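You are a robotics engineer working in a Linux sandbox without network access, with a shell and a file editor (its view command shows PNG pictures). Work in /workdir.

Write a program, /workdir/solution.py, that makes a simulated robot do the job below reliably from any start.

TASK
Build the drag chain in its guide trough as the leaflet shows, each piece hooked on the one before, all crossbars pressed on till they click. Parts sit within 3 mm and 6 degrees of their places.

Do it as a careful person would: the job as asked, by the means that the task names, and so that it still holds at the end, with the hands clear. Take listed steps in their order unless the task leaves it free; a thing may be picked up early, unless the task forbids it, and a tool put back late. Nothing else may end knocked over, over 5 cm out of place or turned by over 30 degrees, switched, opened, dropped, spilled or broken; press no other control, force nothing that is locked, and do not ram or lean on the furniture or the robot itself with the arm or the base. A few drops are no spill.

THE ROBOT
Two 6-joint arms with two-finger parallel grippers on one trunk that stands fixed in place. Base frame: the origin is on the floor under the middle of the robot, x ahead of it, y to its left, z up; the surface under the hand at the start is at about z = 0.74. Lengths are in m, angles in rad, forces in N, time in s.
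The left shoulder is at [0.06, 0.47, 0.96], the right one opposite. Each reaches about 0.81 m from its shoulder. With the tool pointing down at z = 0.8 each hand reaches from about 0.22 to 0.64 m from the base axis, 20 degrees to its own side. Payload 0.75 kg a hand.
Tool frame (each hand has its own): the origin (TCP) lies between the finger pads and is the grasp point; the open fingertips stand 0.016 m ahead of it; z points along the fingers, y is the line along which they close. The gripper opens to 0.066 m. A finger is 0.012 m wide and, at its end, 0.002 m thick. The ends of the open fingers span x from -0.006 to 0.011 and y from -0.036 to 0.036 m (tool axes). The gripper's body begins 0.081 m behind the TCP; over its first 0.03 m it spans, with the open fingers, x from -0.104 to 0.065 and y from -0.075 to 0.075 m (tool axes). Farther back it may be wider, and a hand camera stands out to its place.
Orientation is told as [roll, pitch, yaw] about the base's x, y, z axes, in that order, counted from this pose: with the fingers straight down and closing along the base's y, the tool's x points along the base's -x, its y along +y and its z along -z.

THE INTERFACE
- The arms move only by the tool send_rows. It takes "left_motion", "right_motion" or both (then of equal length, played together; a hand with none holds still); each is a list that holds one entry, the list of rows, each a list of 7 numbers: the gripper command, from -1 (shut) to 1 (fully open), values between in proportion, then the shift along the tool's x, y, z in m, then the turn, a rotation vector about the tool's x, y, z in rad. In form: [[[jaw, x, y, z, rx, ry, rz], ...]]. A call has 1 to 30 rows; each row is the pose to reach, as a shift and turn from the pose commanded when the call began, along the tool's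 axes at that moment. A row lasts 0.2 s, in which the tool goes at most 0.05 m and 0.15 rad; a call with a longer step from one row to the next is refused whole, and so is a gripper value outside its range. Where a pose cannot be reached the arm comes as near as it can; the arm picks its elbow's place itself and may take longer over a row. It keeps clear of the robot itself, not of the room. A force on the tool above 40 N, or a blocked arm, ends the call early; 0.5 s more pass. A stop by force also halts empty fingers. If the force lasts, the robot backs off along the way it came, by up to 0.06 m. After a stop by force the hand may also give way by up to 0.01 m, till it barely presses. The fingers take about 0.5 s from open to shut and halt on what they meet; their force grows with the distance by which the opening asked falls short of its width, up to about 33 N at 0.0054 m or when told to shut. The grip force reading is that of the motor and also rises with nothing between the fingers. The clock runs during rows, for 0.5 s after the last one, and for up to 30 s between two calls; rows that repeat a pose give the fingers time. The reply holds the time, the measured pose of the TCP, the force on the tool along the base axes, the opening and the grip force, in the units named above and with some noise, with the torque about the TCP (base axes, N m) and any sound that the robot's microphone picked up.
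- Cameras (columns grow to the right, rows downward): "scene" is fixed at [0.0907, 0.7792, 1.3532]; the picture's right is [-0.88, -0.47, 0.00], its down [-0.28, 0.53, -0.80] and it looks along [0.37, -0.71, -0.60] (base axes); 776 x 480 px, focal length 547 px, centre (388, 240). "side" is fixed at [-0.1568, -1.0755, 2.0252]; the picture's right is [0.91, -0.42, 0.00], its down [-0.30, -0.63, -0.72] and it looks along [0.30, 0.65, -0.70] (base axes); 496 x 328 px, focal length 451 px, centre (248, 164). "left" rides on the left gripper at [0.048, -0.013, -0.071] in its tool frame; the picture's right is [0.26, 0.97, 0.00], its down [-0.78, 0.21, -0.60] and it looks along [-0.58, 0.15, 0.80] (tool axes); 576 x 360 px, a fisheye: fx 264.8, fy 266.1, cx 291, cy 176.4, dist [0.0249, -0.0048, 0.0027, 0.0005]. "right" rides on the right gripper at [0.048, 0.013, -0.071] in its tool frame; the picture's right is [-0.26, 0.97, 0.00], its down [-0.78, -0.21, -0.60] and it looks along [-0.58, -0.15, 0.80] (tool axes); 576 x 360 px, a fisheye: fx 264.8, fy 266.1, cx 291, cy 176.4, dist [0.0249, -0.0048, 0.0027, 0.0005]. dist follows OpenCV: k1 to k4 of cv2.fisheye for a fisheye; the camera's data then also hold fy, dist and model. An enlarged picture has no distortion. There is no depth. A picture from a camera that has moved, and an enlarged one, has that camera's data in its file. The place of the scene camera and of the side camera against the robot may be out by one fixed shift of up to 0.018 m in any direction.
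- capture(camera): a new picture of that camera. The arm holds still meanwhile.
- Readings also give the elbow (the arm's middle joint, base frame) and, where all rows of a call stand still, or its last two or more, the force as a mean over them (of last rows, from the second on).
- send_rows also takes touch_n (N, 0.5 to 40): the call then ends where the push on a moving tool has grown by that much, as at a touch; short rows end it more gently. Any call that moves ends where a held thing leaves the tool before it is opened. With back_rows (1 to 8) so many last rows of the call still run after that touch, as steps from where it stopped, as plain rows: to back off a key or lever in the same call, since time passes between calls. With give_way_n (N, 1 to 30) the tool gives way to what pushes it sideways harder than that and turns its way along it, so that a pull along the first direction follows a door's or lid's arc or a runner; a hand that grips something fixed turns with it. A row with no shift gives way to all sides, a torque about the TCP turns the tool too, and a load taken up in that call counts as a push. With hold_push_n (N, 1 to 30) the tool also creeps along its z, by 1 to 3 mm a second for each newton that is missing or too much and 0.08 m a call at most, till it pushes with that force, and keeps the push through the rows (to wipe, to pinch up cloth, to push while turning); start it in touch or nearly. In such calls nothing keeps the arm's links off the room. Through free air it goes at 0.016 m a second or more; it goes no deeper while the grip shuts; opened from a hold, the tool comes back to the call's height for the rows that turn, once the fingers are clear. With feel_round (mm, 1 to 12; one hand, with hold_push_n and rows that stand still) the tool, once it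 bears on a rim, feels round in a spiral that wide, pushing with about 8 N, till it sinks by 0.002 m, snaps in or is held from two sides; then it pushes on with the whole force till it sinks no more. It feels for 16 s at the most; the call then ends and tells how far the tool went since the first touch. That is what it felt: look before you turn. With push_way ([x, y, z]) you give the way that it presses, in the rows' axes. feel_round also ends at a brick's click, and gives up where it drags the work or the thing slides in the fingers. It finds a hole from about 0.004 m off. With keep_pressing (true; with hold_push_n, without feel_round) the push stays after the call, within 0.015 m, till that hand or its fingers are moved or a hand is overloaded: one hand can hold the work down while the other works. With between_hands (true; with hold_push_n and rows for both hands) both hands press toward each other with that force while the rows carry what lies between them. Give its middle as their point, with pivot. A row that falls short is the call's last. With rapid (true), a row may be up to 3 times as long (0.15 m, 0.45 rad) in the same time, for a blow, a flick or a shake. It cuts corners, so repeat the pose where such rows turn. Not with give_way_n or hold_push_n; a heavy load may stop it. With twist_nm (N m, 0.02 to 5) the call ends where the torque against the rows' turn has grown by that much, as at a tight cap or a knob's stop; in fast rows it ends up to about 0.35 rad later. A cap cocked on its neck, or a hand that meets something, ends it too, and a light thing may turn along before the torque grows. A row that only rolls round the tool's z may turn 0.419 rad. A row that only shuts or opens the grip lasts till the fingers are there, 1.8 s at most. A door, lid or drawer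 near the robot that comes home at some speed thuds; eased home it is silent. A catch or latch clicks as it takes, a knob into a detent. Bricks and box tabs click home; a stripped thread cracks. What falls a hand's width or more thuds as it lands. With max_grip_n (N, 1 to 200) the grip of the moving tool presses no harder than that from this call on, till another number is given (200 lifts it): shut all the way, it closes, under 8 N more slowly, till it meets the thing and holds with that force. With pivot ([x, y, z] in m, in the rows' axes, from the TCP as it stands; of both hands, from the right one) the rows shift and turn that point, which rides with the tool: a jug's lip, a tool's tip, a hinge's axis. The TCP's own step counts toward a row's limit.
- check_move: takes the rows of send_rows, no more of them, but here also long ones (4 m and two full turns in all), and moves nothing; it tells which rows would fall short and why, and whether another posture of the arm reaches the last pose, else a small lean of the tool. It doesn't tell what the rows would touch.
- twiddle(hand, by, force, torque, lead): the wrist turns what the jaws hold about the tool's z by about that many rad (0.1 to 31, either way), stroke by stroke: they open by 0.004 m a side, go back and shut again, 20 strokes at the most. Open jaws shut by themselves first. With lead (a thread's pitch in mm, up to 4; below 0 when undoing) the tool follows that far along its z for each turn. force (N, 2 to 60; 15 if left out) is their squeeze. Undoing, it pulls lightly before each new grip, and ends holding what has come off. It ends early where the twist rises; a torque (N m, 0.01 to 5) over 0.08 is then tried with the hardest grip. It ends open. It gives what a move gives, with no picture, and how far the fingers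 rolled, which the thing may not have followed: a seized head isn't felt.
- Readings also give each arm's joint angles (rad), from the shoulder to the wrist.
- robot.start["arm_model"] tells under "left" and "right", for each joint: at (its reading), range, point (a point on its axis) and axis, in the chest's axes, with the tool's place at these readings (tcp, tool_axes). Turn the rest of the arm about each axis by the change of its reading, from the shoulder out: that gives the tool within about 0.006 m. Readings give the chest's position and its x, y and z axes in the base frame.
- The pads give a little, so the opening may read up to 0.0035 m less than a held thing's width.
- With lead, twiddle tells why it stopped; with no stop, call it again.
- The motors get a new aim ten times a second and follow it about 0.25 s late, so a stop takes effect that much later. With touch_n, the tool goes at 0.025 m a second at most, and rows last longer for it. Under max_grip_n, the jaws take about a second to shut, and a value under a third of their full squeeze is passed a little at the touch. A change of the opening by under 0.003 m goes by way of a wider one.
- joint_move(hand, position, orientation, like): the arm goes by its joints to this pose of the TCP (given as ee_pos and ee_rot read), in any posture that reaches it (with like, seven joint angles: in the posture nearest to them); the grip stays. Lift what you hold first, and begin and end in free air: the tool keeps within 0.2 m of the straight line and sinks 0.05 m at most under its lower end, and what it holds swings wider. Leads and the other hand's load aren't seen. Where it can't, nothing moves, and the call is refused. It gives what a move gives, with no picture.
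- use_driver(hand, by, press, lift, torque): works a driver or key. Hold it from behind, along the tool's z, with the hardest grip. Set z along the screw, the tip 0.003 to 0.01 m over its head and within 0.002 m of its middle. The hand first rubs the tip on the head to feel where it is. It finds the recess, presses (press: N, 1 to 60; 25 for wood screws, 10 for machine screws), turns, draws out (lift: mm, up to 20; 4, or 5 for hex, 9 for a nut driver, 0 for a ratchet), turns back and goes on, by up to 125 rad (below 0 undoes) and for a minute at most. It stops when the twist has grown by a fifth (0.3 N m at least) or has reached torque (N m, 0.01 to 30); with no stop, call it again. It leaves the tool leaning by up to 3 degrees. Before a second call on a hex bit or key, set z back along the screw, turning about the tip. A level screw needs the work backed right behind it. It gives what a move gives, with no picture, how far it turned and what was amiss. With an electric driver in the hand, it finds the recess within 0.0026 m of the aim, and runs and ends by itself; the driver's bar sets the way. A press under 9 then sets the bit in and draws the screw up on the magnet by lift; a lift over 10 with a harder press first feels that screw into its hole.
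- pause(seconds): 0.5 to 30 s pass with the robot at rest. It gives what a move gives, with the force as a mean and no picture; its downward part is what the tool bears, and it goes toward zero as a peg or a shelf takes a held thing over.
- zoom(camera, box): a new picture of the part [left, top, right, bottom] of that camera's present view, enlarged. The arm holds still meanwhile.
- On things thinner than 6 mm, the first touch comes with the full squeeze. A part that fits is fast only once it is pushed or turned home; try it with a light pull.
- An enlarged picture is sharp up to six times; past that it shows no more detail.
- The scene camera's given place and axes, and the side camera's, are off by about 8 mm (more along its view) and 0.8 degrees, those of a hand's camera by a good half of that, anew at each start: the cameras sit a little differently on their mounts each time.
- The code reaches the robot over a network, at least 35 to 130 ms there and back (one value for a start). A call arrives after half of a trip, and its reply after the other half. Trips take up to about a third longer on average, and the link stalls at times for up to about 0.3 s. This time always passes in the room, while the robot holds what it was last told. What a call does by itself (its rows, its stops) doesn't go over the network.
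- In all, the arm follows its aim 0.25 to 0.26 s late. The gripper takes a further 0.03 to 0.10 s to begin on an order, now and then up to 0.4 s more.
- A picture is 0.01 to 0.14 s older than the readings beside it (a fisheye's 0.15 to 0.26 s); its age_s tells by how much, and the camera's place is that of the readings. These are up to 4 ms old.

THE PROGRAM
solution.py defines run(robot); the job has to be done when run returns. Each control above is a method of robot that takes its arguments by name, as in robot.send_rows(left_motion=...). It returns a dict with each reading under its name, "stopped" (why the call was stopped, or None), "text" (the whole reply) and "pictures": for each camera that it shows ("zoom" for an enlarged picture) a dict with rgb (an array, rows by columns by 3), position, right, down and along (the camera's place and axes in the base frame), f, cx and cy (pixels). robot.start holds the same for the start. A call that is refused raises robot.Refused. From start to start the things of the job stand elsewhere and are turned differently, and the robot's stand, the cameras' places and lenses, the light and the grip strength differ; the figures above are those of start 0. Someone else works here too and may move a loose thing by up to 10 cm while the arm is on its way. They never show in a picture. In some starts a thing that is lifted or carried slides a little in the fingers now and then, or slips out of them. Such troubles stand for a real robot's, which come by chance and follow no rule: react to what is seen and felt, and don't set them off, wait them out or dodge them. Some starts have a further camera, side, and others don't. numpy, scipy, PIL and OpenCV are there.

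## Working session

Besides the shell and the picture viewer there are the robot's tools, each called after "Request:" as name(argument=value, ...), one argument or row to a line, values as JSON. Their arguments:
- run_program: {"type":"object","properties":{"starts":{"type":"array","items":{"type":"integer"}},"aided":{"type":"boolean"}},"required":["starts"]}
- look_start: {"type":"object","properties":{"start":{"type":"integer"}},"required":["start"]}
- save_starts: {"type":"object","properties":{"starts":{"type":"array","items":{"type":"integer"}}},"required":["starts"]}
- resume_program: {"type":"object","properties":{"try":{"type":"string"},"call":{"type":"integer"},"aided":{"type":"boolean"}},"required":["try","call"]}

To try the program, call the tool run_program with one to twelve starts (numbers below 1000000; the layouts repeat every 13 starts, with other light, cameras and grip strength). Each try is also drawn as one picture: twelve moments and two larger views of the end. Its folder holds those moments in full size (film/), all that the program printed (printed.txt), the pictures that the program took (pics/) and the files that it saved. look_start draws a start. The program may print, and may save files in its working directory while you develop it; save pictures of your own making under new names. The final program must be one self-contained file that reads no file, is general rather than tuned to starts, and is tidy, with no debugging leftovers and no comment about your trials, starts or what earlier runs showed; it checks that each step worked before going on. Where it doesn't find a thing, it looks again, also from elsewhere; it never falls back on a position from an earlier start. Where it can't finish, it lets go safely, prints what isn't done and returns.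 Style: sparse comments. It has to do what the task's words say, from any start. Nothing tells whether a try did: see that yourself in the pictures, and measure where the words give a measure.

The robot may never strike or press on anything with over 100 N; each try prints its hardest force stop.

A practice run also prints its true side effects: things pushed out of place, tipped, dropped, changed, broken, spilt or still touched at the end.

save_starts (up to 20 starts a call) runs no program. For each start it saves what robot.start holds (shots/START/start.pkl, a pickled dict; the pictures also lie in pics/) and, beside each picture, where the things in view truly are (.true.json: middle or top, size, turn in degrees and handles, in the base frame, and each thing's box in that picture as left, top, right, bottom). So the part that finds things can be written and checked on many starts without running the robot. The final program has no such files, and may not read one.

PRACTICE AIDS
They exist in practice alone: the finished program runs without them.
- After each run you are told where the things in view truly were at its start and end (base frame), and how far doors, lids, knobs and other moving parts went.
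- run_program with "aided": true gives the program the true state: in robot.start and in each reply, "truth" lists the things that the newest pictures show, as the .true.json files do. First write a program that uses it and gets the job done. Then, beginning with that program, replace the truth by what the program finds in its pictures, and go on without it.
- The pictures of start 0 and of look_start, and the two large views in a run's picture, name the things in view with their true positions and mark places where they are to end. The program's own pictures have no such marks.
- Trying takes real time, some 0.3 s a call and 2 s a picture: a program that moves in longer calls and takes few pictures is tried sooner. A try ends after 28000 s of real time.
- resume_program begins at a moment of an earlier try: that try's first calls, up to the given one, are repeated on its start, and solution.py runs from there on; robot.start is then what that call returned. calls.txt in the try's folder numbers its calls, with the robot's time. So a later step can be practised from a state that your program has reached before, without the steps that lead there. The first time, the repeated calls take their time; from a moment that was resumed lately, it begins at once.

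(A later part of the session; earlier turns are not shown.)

Request:
run_program(
  starts=[0,1,3,7],
  aided=true,
)

```text
start 0: the program ran to its end; ended at 424 s after 294 calls; force stops 1, the hardest at 42 N; side effects: none; picture: runs/013_start0/film.png
truly, at the start (base frame, m): blue anchor bracket middle [0.542, 0.108, 0.767], turned -52.0 degrees; orange end bracket middle [0.544, -0.024, 0.767], turned -86.0 degrees; loose chain link middle [0.318, 0.312, 0.767], turned 50.0 degrees; loose chain link middle [0.448, 0.332, 0.767], turned -41.0 degrees; loose chain link middle [0.561, 0.397, 0.767], turned -126.0 degrees; loose chain link middle [0.309, -0.367, 0.764], turned -178.0 degrees; loose chain link middle [0.34, -0.186, 0.767], turned -176.0 degrees; loose chain link middle [0.467, -0.295, 0.767], turned 42.0 degrees; white crossbar middle [0.364, 0.193, 0.76], turned -164.0 degrees; white crossbar middle [0.361, 0.451, 0.75], turned -49.0 degrees; white crossbar middle [0.329, -0.088, 0.76], turned -98.0 degrees; white crossbar middle [0.274, 0.2, 0.76], turned -21.0 degrees; white crossbar middle [0.574, -0.189, 0.755], turned -93.0 degrees; white crossbar middle [0.607, -0.255, 0.747], turned -178.0 degrees; guide trough middle [0.432, 0.035, 0.76], turned -90.0 degrees; chain kit board middle [0.42, 0.035, 0.745], turned -90.0 degrees
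truly, at the end (base frame, m): blue anchor bracket middle [0.419, 0.21, 0.773], turned -88.0 degrees; orange end bracket middle [0.544, -0.024, 0.767], turned -86.0 degrees; loose chain link middle [0.318, 0.312, 0.767], turned 50.0 degrees; loose chain link middle [0.42, 0.159, 0.773], turned -88.0 degrees; loose chain link middle [0.422, 0.109, 0.773], turned -89.0 degrees; loose chain link middle [0.309, -0.368, 0.764], turned -179.0 degrees; loose chain link middle [0.34, -0.186, 0.767], turned -176.0 degrees; loose chain link middle [0.467, -0.295, 0.767], turned 42.0 degrees; white crossbar middle [0.42, 0.159, 0.781], turned -88.0 degrees; white crossbar middle [0.494, 0.1, 0.76], turned -129.0 degrees; white crossbar middle [0.418, 0.089, 0.77], turned -174.0 degrees; white crossbar middle [0.37, 0.117, 0.76], turned 167.0 degrees; white crossbar middle [0.575, -0.189, 0.755], turned -92.0 degrees; white crossbar middle [0.607, -0.255, 0.747], turned -178.0 degrees; guide trough middle [0.425, 0.036, 0.76], turned -88.0 degrees; chain kit board middle [0.42, 0.035, 0.745], turned -90.0 degrees
Not done: the bar would not go in

start 1: the program ran to its end; ended at 403 s after 265 calls; force stops 1, the hardest at 44 N; side effects: none; picture: runs/013_start1/film.png
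truly, at the start (base frame, m): blue anchor bracket middle [0.606, 0.098, 0.767], turned 9.0 degrees; orange end bracket middle [0.582, -0.055, 0.767], turned -92.0 degrees; loose chain link middle [0.338, 0.403, 0.767], turned -14.0 degrees; loose chain link middle [0.47, 0.329, 0.767], turned 14.0 degrees; loose chain link middle [0.617, 0.383, 0.767], turned -113.0 degrees; loose chain link middle [0.371, -0.219, 0.767], turned 143.0 degrees; loose chain link middle [0.559, -0.388, 0.762], turned 64.0 degrees; loose chain link middle [0.627, -0.268, 0.767], turned 164.0 degrees; white crossbar middle [0.383, 0.257, 0.76], turned 11.0 degrees; white crossbar middle [0.369, 0.193, 0.76], turned 59.0 degrees; white crossbar middle [0.559, 0.225, 0.76], turned -65.0 degrees; white crossbar middle [0.397, 0.11, 0.76], turned 61.0 degrees; white crossbar middle [0.625, -0.139, 0.755], turned -89.0 degrees; white crossbar middle [0.404, -0.132, 0.76], turned -54.0 degrees; guide trough middle [0.482, 0.035, 0.76], turned -90.0 degrees; chain kit board middle [0.47, 0.035, 0.745], turned -90.0 degrees
truly, at the end (base frame, m): blue anchor bracket middle [0.482, 0.209, 0.773], turned -90.0 degrees; orange end bracket middle [0.582, -0.055, 0.767], turned -92.0 degrees; loose chain link middle [0.481, 0.108, 0.773], turned -90.0 degrees; loose chain link middle [0.481, 0.158, 0.773], turned -90.0 degrees; loose chain link middle [0.617, 0.383, 0.767], turned -113.0 degrees; loose chain link middle [0.371, -0.219, 0.767], turned 143.0 degrees; loose chain link middle [0.559, -0.388, 0.762], turned 64.0 degrees; loose chain link middle [0.627, -0.268, 0.767], turned 164.0 degrees; white crossbar middle [0.473, 0.16, 0.802], turned -90.0 degrees; white crossbar middle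 [0.481, 0.158, 0.781], turned -90.0 degrees; white crossbar middle [0.493, 0.197, 0.783], turned -117.0 degrees; white crossbar middle [0.525, 0.232, 0.76], turned 3.0 degrees; white crossbar middle [0.625, -0.139, 0.755], turned -89.0 degrees; white crossbar middle [0.404, -0.132, 0.76], turned -54.0 degrees; guide trough middle [0.482, 0.035, 0.76], turned -90.0 degrees; chain kit board middle [0.47, 0.035, 0.745], turned -90.0 degrees
Not done: the bar would not go in

start 3: the program ran to its end; ended at 442 s after 309 calls; force stops 1, the hardest at 41 N; side effects: none; picture: runs/013_start3/film.png
truly, at the start (base frame, m): blue anchor bracket middle [0.611, 0.091, 0.767], turned 99.0 degrees; orange end bracket middle [0.61, -0.13, 0.767], turned -18.0 degrees; loose chain link middle [0.345, 0.31, 0.767], turned 153.0 degrees; loose chain link middle [0.387, 0.439, 0.764], turned -142.0 degrees; loose chain link middle [0.586, 0.376, 0.767], turned 79.0 degrees; loose chain link middle [0.427, -0.287, 0.767], turned 168.0 degrees; loose chain link middle [0.669, -0.238, 0.757], turned 115.0 degrees; loose chain link middle [0.593, -0.37, 0.764], turned 107.0 degrees; white crossbar middle [0.327, -0.025, 0.76], turned -137.0 degrees; white crossbar middle [0.593, 0.296, 0.76], turned -57.0 degrees; white crossbar middle [0.563, 0.161, 0.76], turned -98.0 degrees; white crossbar middle [0.378, 0.05, 0.76], turned -71.0 degrees; white crossbar middle [0.302, 0.057, 0.75], turned 172.0 degrees; white crossbar middle [0.329, -0.207, 0.76], turned 170.0 degrees; chain kit board middle [0.47, 0.035, 0.745], turned -90.0 degrees; guide trough middle [0.482, 0.035, 0.76], turned -90.0 degrees
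truly, at the end (base frame, m): blue anchor bracket middle [0.482, 0.207, 0.773], turned -91.0 degrees; orange end bracket middle [0.61, -0.13, 0.767], turned -18.0 degrees; loose chain link middle [0.482, 0.105, 0.773], turned -90.0 degrees; loose chain link middle [0.387, 0.44, 0.764], turned -142.0 degrees; loose chain link middle [0.482, 0.156, 0.773], turned -91.0 degrees; loose chain link middle [0.427, -0.287, 0.767], turned 168.0 degrees; loose chain link middle [0.669, -0.238, 0.757], turned 115.0 degrees; loose chain link middle [0.593, -0.371, 0.764], turned 107.0 degrees; white crossbar middle [0.49, 0.165, 0.803], turned -66.0 degrees; white crossbar middle [0.474, 0.198, 0.767], turned 128.0 degrees; white crossbar middle [0.487, 0.175, 0.789], turned 44.0 degrees; white crossbar middle [0.48, 0.149, 0.793], turned -16.0 degrees; white crossbar middle [0.48, 0.18, 0.781], turned 10.0 degrees; white crossbar middle [0.329, -0.207, 0.76], turned 170.0 degrees; guide trough middle [0.482, 0.034, 0.76], turned -90.0 degrees; chain kit board middle [0.47, 0.035, 0.745], turned -90.0 degrees
Not done: the bar would not go in

start 7: the program ran to its end; ended at 271 s after 186 calls; force stops 1, the hardest at 42 N; side effects: none; picture: runs/013_start7/film.png
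truly, at the start (base frame, m): blue anchor bracket middle [0.591, 0.23, 0.767], turned -113.0 degrees; orange end bracket middle [0.595, -0.016, 0.767], turned -134.0 degrees; loose chain link middle [0.377, 0.431, 0.766], turned 119.0 degrees; loose chain link middle [0.464, 0.393, 0.767], turned -90.0 degrees; loose chain link middle [0.546, 0.43, 0.766], turned 75.0 degrees; loose chain link middle [0.334, -0.255, 0.767], turned 44.0 degrees; loose chain link middle [0.451, -0.363, 0.765], turned -103.0 degrees; loose chain link middle [0.599, -0.369, 0.764], turned -6.0 degrees; white crossbar middle [0.346, -0.034, 0.76], turned -100.0 degrees; white crossbar middle [0.32, 0.103, 0.755], turned -80.0 degrees; white crossbar middle [0.367, 0.233, 0.76], turned -15.0 degrees; white crossbar middle [0.419, -0.153, 0.76], turned -19.0 degrees; white crossbar middle [0.599, -0.161, 0.76], turned -136.0 degrees; white crossbar middle [0.321, 0.215, 0.76], turned -3.0 degrees; guide trough middle [0.482, 0.035, 0.76], turned -90.0 degrees; chain kit board middle [0.47, 0.035, 0.745], turned -90.0 degrees
truly, at the end (base frame, m): blue anchor bracket middle [0.481, 0.208, 0.773], turned -89.0 degrees; orange end bracket middle [0.595, -0.016, 0.767], turned -134.0 degrees; loose chain link middle [0.482, 0.107, 0.773], turned -90.0 degrees; loose chain link middle [0.464, 0.393, 0.767], turned -90.0 degrees; loose chain link middle [0.482, 0.157, 0.773], turned -89.0 degrees; loose chain link middle [0.334, -0.255, 0.767], turned 44.0 degrees; loose chain link middle [0.451, -0.363, 0.765], turned -103.0 degrees; loose chain link middle [0.599, -0.37, 0.764], turned -6.0 degrees; white crossbar middle [0.346, -0.034, 0.76], turned -100.0 degrees; white crossbar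 middle [0.32, 0.103, 0.755], turned -80.0 degrees; white crossbar middle [0.482, 0.157, 0.783], turned 90.0 degrees; white crossbar middle [0.419, -0.153, 0.76], turned -19.0 degrees; white crossbar middle [0.599, -0.161, 0.76], turned -136.0 degrees; white crossbar middle [0.321, 0.215, 0.76], turned -3.0 degrees; guide trough middle [0.482, 0.035, 0.76], turned -90.0 degrees; chain kit board middle [0.47, 0.035, 0.745], turned -90.0 degrees
Not done: no bar within reach
```

```bash
cd /workdir; grep -v found runs/013_start0/notes.txt | cut -c1-150 | head -150
```

```text
[33 52s] MOVE anchor 0 left 0.9 [546.27 109.94 767.96] [-19   0  17] s0 p-10 r0 None
[36 72s] hover True [-0.18  0.06  0.22 -0.14 -0.07 -0.01] [-3.14 -2.77  4.81 -1.42 -0.45  0.06]
[38 74s] hover True [-0.27  0.08  0.32 -0.18 -0.03  0.  ] [-1.12 -1.07  6.58 -0.73 -0.23  0.27]
[41 77s] at True [-0.34 -0.56 -0.43 -0.84 -0.9   0.28]
[42 79s] gap 0.0553 [-2.8  1.6  1. ]
[44 80s] load 0.66 0.66 [-0.65  0.36  0.05 -0.14 -0.22 -0.28] 0.0553
[44 80s]    tool moved [-0.23  0.25  0.03 -0.    0.02  0.02]
[46 84s] load 0.7 0.7 [-0.01  0.03  0.18  0.11 -0.23 -0.04] 0.0553
[46 84s]    tool moved [ 0.02 -0.4  -0.11 -0.07 -0.04 -0.1 ]
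[46 84s] above [ 3.32 -0.25 46.67  0.45 -1.03  0.13]
[47 85s] line [ 0.48 -1.98 27.03 -0.35 -0.22  0.19]
[48 85s] load 0.69 0.69 [ 0.02 -0.02 -0.05  0.03  0.02  0.02] 0.0553
[48 85s]    tool moved [ 0.06 -0.22 -0.02  0.02  0.08 -0.01]
[49 86s]   sink 3 [-1.13 -1.35 21.79] [-0.68  0.11  0.14] 0.0 [-0.8 -1.1  0.2] 0
[50 88s]   sink 3 [-1.43 -1.27 16.89] [-0.79  0.23  0.14] 0.0 [-0.5 -1.1  0.8] 0
[51 89s]   sink 3 [-0.94 -0.68 15.4 ] [-0.85  0.23  0.14] 0.0 [-2.  -1.5  0.6] 0
[52 90s]   sink 3 [-0.62  0.11 13.91] [-0.86  0.35  0.14] 0.0 [-1.5 -2.1  0.6] 0
[53 91s]   sink 3 [-0.66  0.42  9.6 ] [-0.91  0.36  0.26] 0.0 [-0.4 -2.4  0.3] 0
[54 92s]   sink 3 [0.01 0.72 6.8 ] [-0.84  0.37  0.05] 1.2 [-0.1 -2.   1.2] 0
[55 94s]   sink 3 [0.31 0.66 2.5 ] [-0.85  0.49  0.07] 0.9 [-1.4 -3.5  1.3] 0
[56 95s]   sink 3 [0.25 0.97 1.39] [-0.84  0.38  0.19] 3.8 [-3.41 -5.6   7.3 ] 0
[57 96s]   sink 3 [0.31 1.3  1.08] [-0.83  0.27  0.19] 7.5 [ -6.71 -10.09  16.1 ] 0
[58 97s]   sink 3 [0.52 1.51 0.68] [-0.66  0.22  0.22] 11.1 [ -8.11 -11.39  22.7 ] 0
[59 97s] load 0.63 0.63 [-0.05 -0.1  -0.36  0.   -0.24 -0.03] 0.0553
[59 97s]    tool moved [-0.28  0.3   0.01  0.01  0.03  0.  ]
[59 97s] down [ 0.21  1.22  0.95 -0.69 -0.01  0.25]
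[63 102s] FITTED anchor 0 True [0.84 0.76 0.71 0.14 0.18 0.02] [0.84 0.76 0.71]
[63 102s] MOVE link 1 left 0.0 [451.32 334.93 767.38] [-5  0 17] s0 p0 r0 None
[65 105s] hover True [-0.03 -0.16  0.1  -0.12  0.07 -0.05] [-1.11  0.54 -1.1  -0.05  0.14  0.2 ]
[67 107s] hover True [-0.07 -0.22  0.13 -0.23  0.07 -0.12] [ 2.4  -1.35  1.31 -0.02 -0.61 -0.34]
[72 113s] at True [-1.32 -0.22 -0.68 -0.2  -1.02 -0.71]
[73 114s] gap 0.0553 [-3.1  1.   2.1]
[75 116s] load 0.7 0.78 [ 0.58  0.33 -0.36 -0.59 -0.13  0.69] 0.0553
[75 116s]    tool moved [-0.17  0.11  0.22 -0.02  0.01  0.01]
[77 119s] load 0.68 0.76 [-0.02 -0.03  0.02  0.1   0.11  0.04] 0.0553
[77 119s]    tool moved [ 0.03 -0.73 -0.45  0.12 -0.15  0.08]
[77 119s] above [-1.02  0.82 60.37  0.09  0.82  0.3 ]
[78 121s] line [-0.72  2.13 45.6   0.17  0.44 -0.19]
[79 121s] load 0.66 0.74 [-0.03  0.    0.04  0.07 -0.12  0.07] 0.0553
[79 121s]    tool moved [ 0.13 -0.24 -0.1  -0.02  0.01 -0.03]
[80 122s]   sink 3 [-1.25  1.29 41.99] [ 0.09  0.31 -0.27] 0.4 [-0.3  0.   0.9] 0
[81 123s]   sink 3 [-1.22  0.53 37.33] [-0.03  0.43 -0.24] 0.0 [ 0.4 -0.7  0.7] 0
[82 124s]   sink 3 [-0.61 -0.27 36.03] [-0.03  0.43 -0.24] 0.0 [-0.4 -0.8  0. ] 0
[83 126s]   sink 3 [ 0.9  -0.27 32.62] [ 0.09  0.39 -0.23] 0.6 [-0.2 -0.2 -0.6] 0
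[84 127s]   sink 3 [ 1.05 -0.24 28.98] [ 0.1   0.28 -0.21] 0.9 [ 0.6 -0.7  0.1] 0
[85 128s]   sink 3 [-0.05 -1.42 25.28] [ 0.11  0.29 -0.18] 1.2 [-0.3  0.9 -0.3] 0
[86 129s]   sink 3 [-1.21 -1.52 19.08] [-0.13  0.57 -0.22] 0.0 [-0.8 -1.4  0.4] 0
[87 130s]   sink 3 [-1.46 -1.85 14.62] [-0.41  0.67 -0.25] 0.0 [-1.4 -2.1  0.3] 0
[88 132s]   sink 3 [-0.81 -0.73 10.05] [-0.41  0.74 -0.24] 0.0 [-2.  -2.1  0. ] 0
[89 133s]   sink 3 [-0.93 -0.25  6.05] [-0.41  0.74 -0.11] 0.0 [-2.  -1.3  0.2] 0
[90 134s]   sink 3 [-0.27  0.19  2.41] [-0.4   0.63 -0.1 ] 0.4 [-2.8 -3.2  0.6] 0
[91 135s]   sink 3 [-0.23  0.73  1.64] [-0.29  0.7  -0.05] 3.6 [-3.2 -3.3  4.6] 0
[92 136s]   sink 3 [-0.06  0.89  1.4 ] [-0.28  0.59  0.07] 7.3 [-6.01 -7.69 12.5 ] 0
[93 137s]   sink 3 [0.02 1.16 1.09] [-0.17  0.59  0.07] 11.0 [ -9.51 -11.09  18.5 ] 0
[94 138s]   sink 3 [0.09 1.45 0.55] [-0.22  0.48  0.08] 14.5 [ -9.72 -11.99  25.1 ] 0
[95 138s] load 0.56 0.61 [-0.18 -0.02 -0.13 -0.18 -0.37 -0.14] 0.0553
[95 138s]    tool moved [-0.7   0.46  0.21 -0.05 -0.05  0.02]
[95 138s] down [-0.15  0.76  0.67  0.02  0.06  0.23]
[99 144s] FITTED link 1 True [0.33 0.19 1.06 0.17 0.27 0.17] [51.16  1.11  1.06]
[99 144s] MOVE link 2 left 0.0 [564.81 400.27 767.71] [-5  0 17] s0 p0 r0 None
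[101 147s] hover True [ 0.02 -0.11  0.18 -0.13 -0.13 -0.03] [ 0.93  2.91  3.22  1.18 -0.64 -0.12]
[103 149s] hover True [ 0.03 -0.16  0.27 -0.19 -0.22 -0.02] [-0.06 -0.78  2.11 -0.1  -0.15  0.11]
[107 154s] at True [ 0.05 -0.02 -0.38 -0.21 -0.24  0.19]
[108 155s] gap 0.055 [-0.3  1.   7.7]
[110 157s] load 0.7 0.78 [ 0.88  0.47 -0.31 -0.76 -0.14 -0.26] 0.055
[110 157s]    tool moved [-0.21 -0.18  0.02  0.02 -0.03 -0.09]
[112 160s] load 0.69 0.77 [-0.03  0.   -0.03  0.03  0.03 -0.07] 0.055
[112 160s]    tool moved [ 0.44  0.18 -0.11  0.01  0.14 -0.01]
[112 160s] above [-1.4   1.26 59.37  0.03  0.98  0.19]
[113 162s] line [ 0.16  1.02 44.95 -0.08  0.36  0.17]
[114 162s] load 0.68 0.76 [-0.01  0.01  0.06  0.01 -0.03  0.03] 0.055
[114 162s]    tool moved [ 0.   -0.23  0.1   0.01  0.01 -0.  ]
[115 163s]   sink 3 [ 0.31  0.6  41.52] [-0.1   0.3   0.15] 0.4 [-0.5 -0.1  0.4] 0
[116 164s]   sink 3 [-0.19  0.42 37.33] [-0.1   0.3   0.17] 0.2 [-0.2  0.   0.5] 0
[117 166s]   sink 3 [-0.52  0.05 35.55] [-0.21  0.36  0.18] 0.0 [0.3 0.4 2. ] 0
[118 167s]   sink 3 [-0.98 -0.51 31.29] [-0.33  0.47  0.2 ] 0.0 [-0.1 -0.3  0.4] 0
[119 168s]   sink 3 [-1.44 -1.08 27.13] [-0.44  0.59  0.22] 0.0 [-2.1 -1.7  1.3] 0
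[120 169s]   sink 3 [-1.76 -1.43 21.02] [-0.62  0.81  0.12] 0.0 [-1.9 -3.   0.1] 0
[121 170s]   sink 3 [ 0.13  0.4  16.83] [-0.62  0.81  0.12] 0.0 [-3.1 -2.7  0. ] 0
[122 171s]   sink 3 [ 0.72  0.69 13.97] [-0.61  0.65  0.25] 1.1 [-1.9 -2.1  1.7] 0
[123 172s]   sink 3 [ 0.87  1.01 13.19] [-0.51  0.71  0.54] 4.4 [-3.81 -4.29  5.6 ] 0
[124 176s]   sink 12 [-0.24  0.5   6.09] [-0.49  0.72  0.46] 1.3 [-4.3  -3.09  1.4 ] 0
[125 177s]   sink 3 [-0.03  0.15  2.2 ] [-0.6   0.72  0.48] 1.4 [-2.3 -1.4  1.7] 0
[126 178s]   sink 3 [0.06 0.25 2.  ] [-0.6   0.72  0.48] 5.2 [-5.21 -5.69  6.8 ] 0
[127 179s]   sink 3 [0.28 0.52 1.78] [-0.48  0.67  0.48] 8.9 [-7.31 -7.79 13.3 ] 0
[128 180s]   sink 3 [0.35 0.84 1.34] [-0.48  0.56  0.48] 12.5 [-9.91 -9.79 19.5 ] 0
[129 181s]   sink 3 [0.44 1.08 1.14] [-0.42  0.56  0.48] 16.3 [-12.82 -14.28  24.6 ] 0
[130 181s] load 0.57 0.65 [-0.24 -0.1   0.03  0.15 -0.48  0.03] 0.0554
[130 181s]    tool moved [-0.89  0.63  0.17  0.   -0.05 -0.01]
[130 181s] down [ 0.03  0.25  1.03 -0.52  0.08  0.44]
[134 186s] FITTED link 2 True [ 0.4  -0.05  0.96  0.1   0.21  0.41] [101.75   1.13   0.96]
[134 186s] MOVE bar 1 left 0.0 [367.81 195.29 761.05] [ 0  0 12] s-90 p0 r0 None
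[137 194s] hover True [-0.02 -0.    0.03 -0.02  0.03  0.02] [ 0.96 -0.79 -1.97 -0.28  0.54 -0.03]
[139 196s] hover True [-0.03 -0.    0.09 -0.02  0.03  0.02] [ 0.56 -0.94 -0.84 -0.12  0.19  0.21]
[142 200s] at True [-0.27 -0.98 -1.47 -0.05  0.18 -0.02]
[143 201s] gap 0.012 [0.5 0.4 4.9]
[145 203s] load 0.74 0.69 [ 1.76  0.58 -0.69 -2.63  1.43 -0.09] 0.012
[145 203s]    tool moved [-0.29  0.03  0.04  0.03  0.01 -0.01]
[149 214s] load 0.65 0.6 [ 0.19  0.84  0.26 -1.62 -3.81  0.45] 0.012
[149 214s]    tool moved [ 0.57  0.38  0.78 -0.22 -0.22 -0.04]
[149 214s] above [-0.28  2.22 49.72 -3.59 -1.92 -0.1 ]
[150 215s] line [ 0.2   1.03 34.16  0.13  0.24 -0.3 ]
[151 215s] load 0.8 0.75 [-0.83  0.15  0.74  0.14  2.64 -0.51] 0.012
[151 215s]    tool moved [-0.33  0.16 -0.3  -0.02 -0.04  0.04]
[152 216s]   sink 3 [-0.57 -0.93 28.67] [2.74 0.42 0.07] 0.0 [-0.4 -0.4  1.5] 0
[153 218s]   sink 3 [-0.2  -0.4  23.88] [2.74 0.42 0.09] 0.0 [ 0.4 -1.5  1. ] 0
[154 219s]   sink 3 [-0.   -0.27 20.68] [ 2.75  0.43 -0.01] 0.8 [-0.2  0.1  0.5] 0
[155 220s]   sink 3 [ 0.42  0.53 17.01] [2.88 0.32 0.  ] 1.1 [0.6 0.4 0.9] 0
[156 221s]   sink 3 [-0.31 -0.46 13.11] [2.88 0.34 0.14] 1.2 [-0.5  0.1  0. ] 0
[157 222s]   sink 3 [-0.19 -0.05  8.61] [2.88 0.45 0.04] 0.7 [ 0.6 -0.1  0.8] 0
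[158 224s]   sink 3 [-0.35 -0.11  4.62] [2.9  0.35 0.06] 0.7 [0.9 0.4 0.6] 0
[159 225s]   sink 3 [-0.3   0.13  2.13] [2.95 0.41 0.07] 2.2 [-0.2 -0.4  4.7] 0
[160 226s]   sink 3 [0.62 0.93 1.76] [ 3.08  0.18 -0.04] 5.9 [-1.1 -1.5  9.8] 0
[161 227s]   sink 3 [0.68 1.58 1.3 ] [ 3.33  0.03 -0.03] 9.4 [-3.1 -2.5 16. ] 0
[162 228s]   sink 3 [0.69 2.04 0.94] [ 3.61 -0.07  0.1 ] 13.1 [-5.21 -6.39 23.4 ] 0
[163 229s]   sink 3 [0.85 2.35 0.88] [ 3.8  -0.23  0.1 ] 17.0 [-6.01 -6.29 26.3 ] 0
[164 230s]   sink 3 [0.95 2.57 0.63] [ 4.2  -0.31  0.23] 20.8 [-6.51 -7.49 32.4 ] 0
[165 232s]   sink 3 [1.18 3.13 0.12] [ 4.62 -0.67  0.41] 24.2 [-7.31 -6.99 35.8 ] 0
[166 233s]   sink 3 [ 1.5   3.79 -0.8 ] [ 5.04 -0.99  0.42] 27.3 [-7.21 -6.69 37.8 ] 0
[167 234s]   sink 3 [ 1.1   4.33 -4.57] [ 5.76 -1.39  0.56] 27.6 [-2.7 -0.1 29.6] 0
[168 235s]   sink 3 [ 1.13  4.42 -7.87] [ 6.2  -1.75  0.57] 28.3 [-0.2  2.4 28.2] 0
[169 236s]   sink 3 [  0.37   3.52 -10.73] [ 6.33 -1.86  0.47] 29.4 [ 1.51  4.7  32.6 ] 0
[170 237s]   sink 3 [  0.53   3.82 -10.93] [ 6.86 -2.1   0.53] 33.2 [ 0.9  3.4 36.8] 0
[171 238s] STOPPED stopped in row 3 (left hand): the force on the tool passed its limit at 42 N (the readings are from after the stop); the commanded 
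[171 238s]   sink 3 [  0.47   3.15 -10.99] [ 7.09 -2.2   0.48] 37.1 [-1.8 -1.7  0.1] 0
[172 240s]   sink 3 [  0.78   3.85 -11.26] [ 7.27 -2.3   0.59] 40.9 [0.2 0.6 4.4] 0
[173 241s]   sink 3 [  0.91   4.18 -11.38] [ 7.68 -2.44  0.59] 44.7 [-0.7  0.2 11.8] 0
[174 242s]   sink 3 [  1.02   4.5  -11.36] [ 8.22 -2.8   0.69] 48.8 [-0.6  0.3 14.5] 0
[175 243s]   sink 3 [  1.23   4.82 -11.34] [ 8.76 -3.15  0.79] 52.8 [-1.  -0.3 16.8] 0
[176 244s]   sink 3 [  1.38   4.82 -11.21] [ 9.25 -3.57  0.83] 56.9 [ 0.71  4.   16.7 ] 0
[177 245s]   sink 3 [  1.58   5.06 -11.22] [ 9.98 -4.13  0.91] 60.9 [ 2.81  6.3  18.3 ] 0
[178 245s] load 0.6 0.55 [  2.51   0.25 -10.94   0.14  -3.42  -1.02] 0.0099
[178 245s]    tool moved [-0.05 -0.34  0.36  0.09 -0.08 -0.31]
[178 245s] down [ 2.17  5.68  0.37  6.66 -4.05  1.72]
[182 250s] FITTED bar 1 False [ -6.86 -10.08  23.52   3.35  -0.83   0.82] [44.45 -9.08 38.52]
[182 250s] MOVE bar 1 left 0.0 [277.19 202.23 760.57] [ 0  0 12] s90 p0 r0 None
[185 259s] hover True [ 0.21 -0.08  0.14 -0.17 -0.68 -0.05] [ 1.14  2.78 -2.71  0.09 -0.38 -0.81]
[187 261s] hover True [ 0.38 -0.18  0.27 -0.38 -0.96  0.01] [-0.7   0.4  -1.24 -0.08  0.06  0.4 ]
[190 264s] at True [-0.4  -0.22 -1.28 -0.09  0.02  0.4 ]
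[191 266s] gap 0.0122 [0.9 0.1 6.4]
[193 267s] load 0.72 0.67 [ 0.34  0.55  1.32 -2.38 -1.79 -0.4 ] 0.0122
[193 267s]    tool moved [ 0.03 -0.07  0.28 -0.01  0.   -0.03]
[196 276s] load 0.65 0.6 [ 1.71  0.75 -1.56 -1.42 -0.42  0.49] 0.0121
[196 276s]    tool moved [ 0.45  0.23  1.    0.07 -0.04 -0.03]
[196 276s] above [-0.37  2.64 50.25 -0.51 -1.18 -0.56]
[197 278s] line [ 0.32  0.5  32.49 -0.12 -0.1  -0.27]
[198 278s] load 0.6 0.55 [ 0.6  -0.16 -0.61 -0.03 -2.99  0.6 ] 0.0121
[198 278s]    tool moved [ 0.  0.  0.  0. -0. -0.]
[199 279s]   sink 3 [ 0.03  1.27 29.86] [-3.02 -0.23 -0.66] 0.7 [-0.5 -0.9  0.9] 0
[200 281s]   sink 3 [-0.19 -0.32 25.56] [-3.01 -0.22 -0.63] 0.4 [0.  0.9 1.2] 0
```

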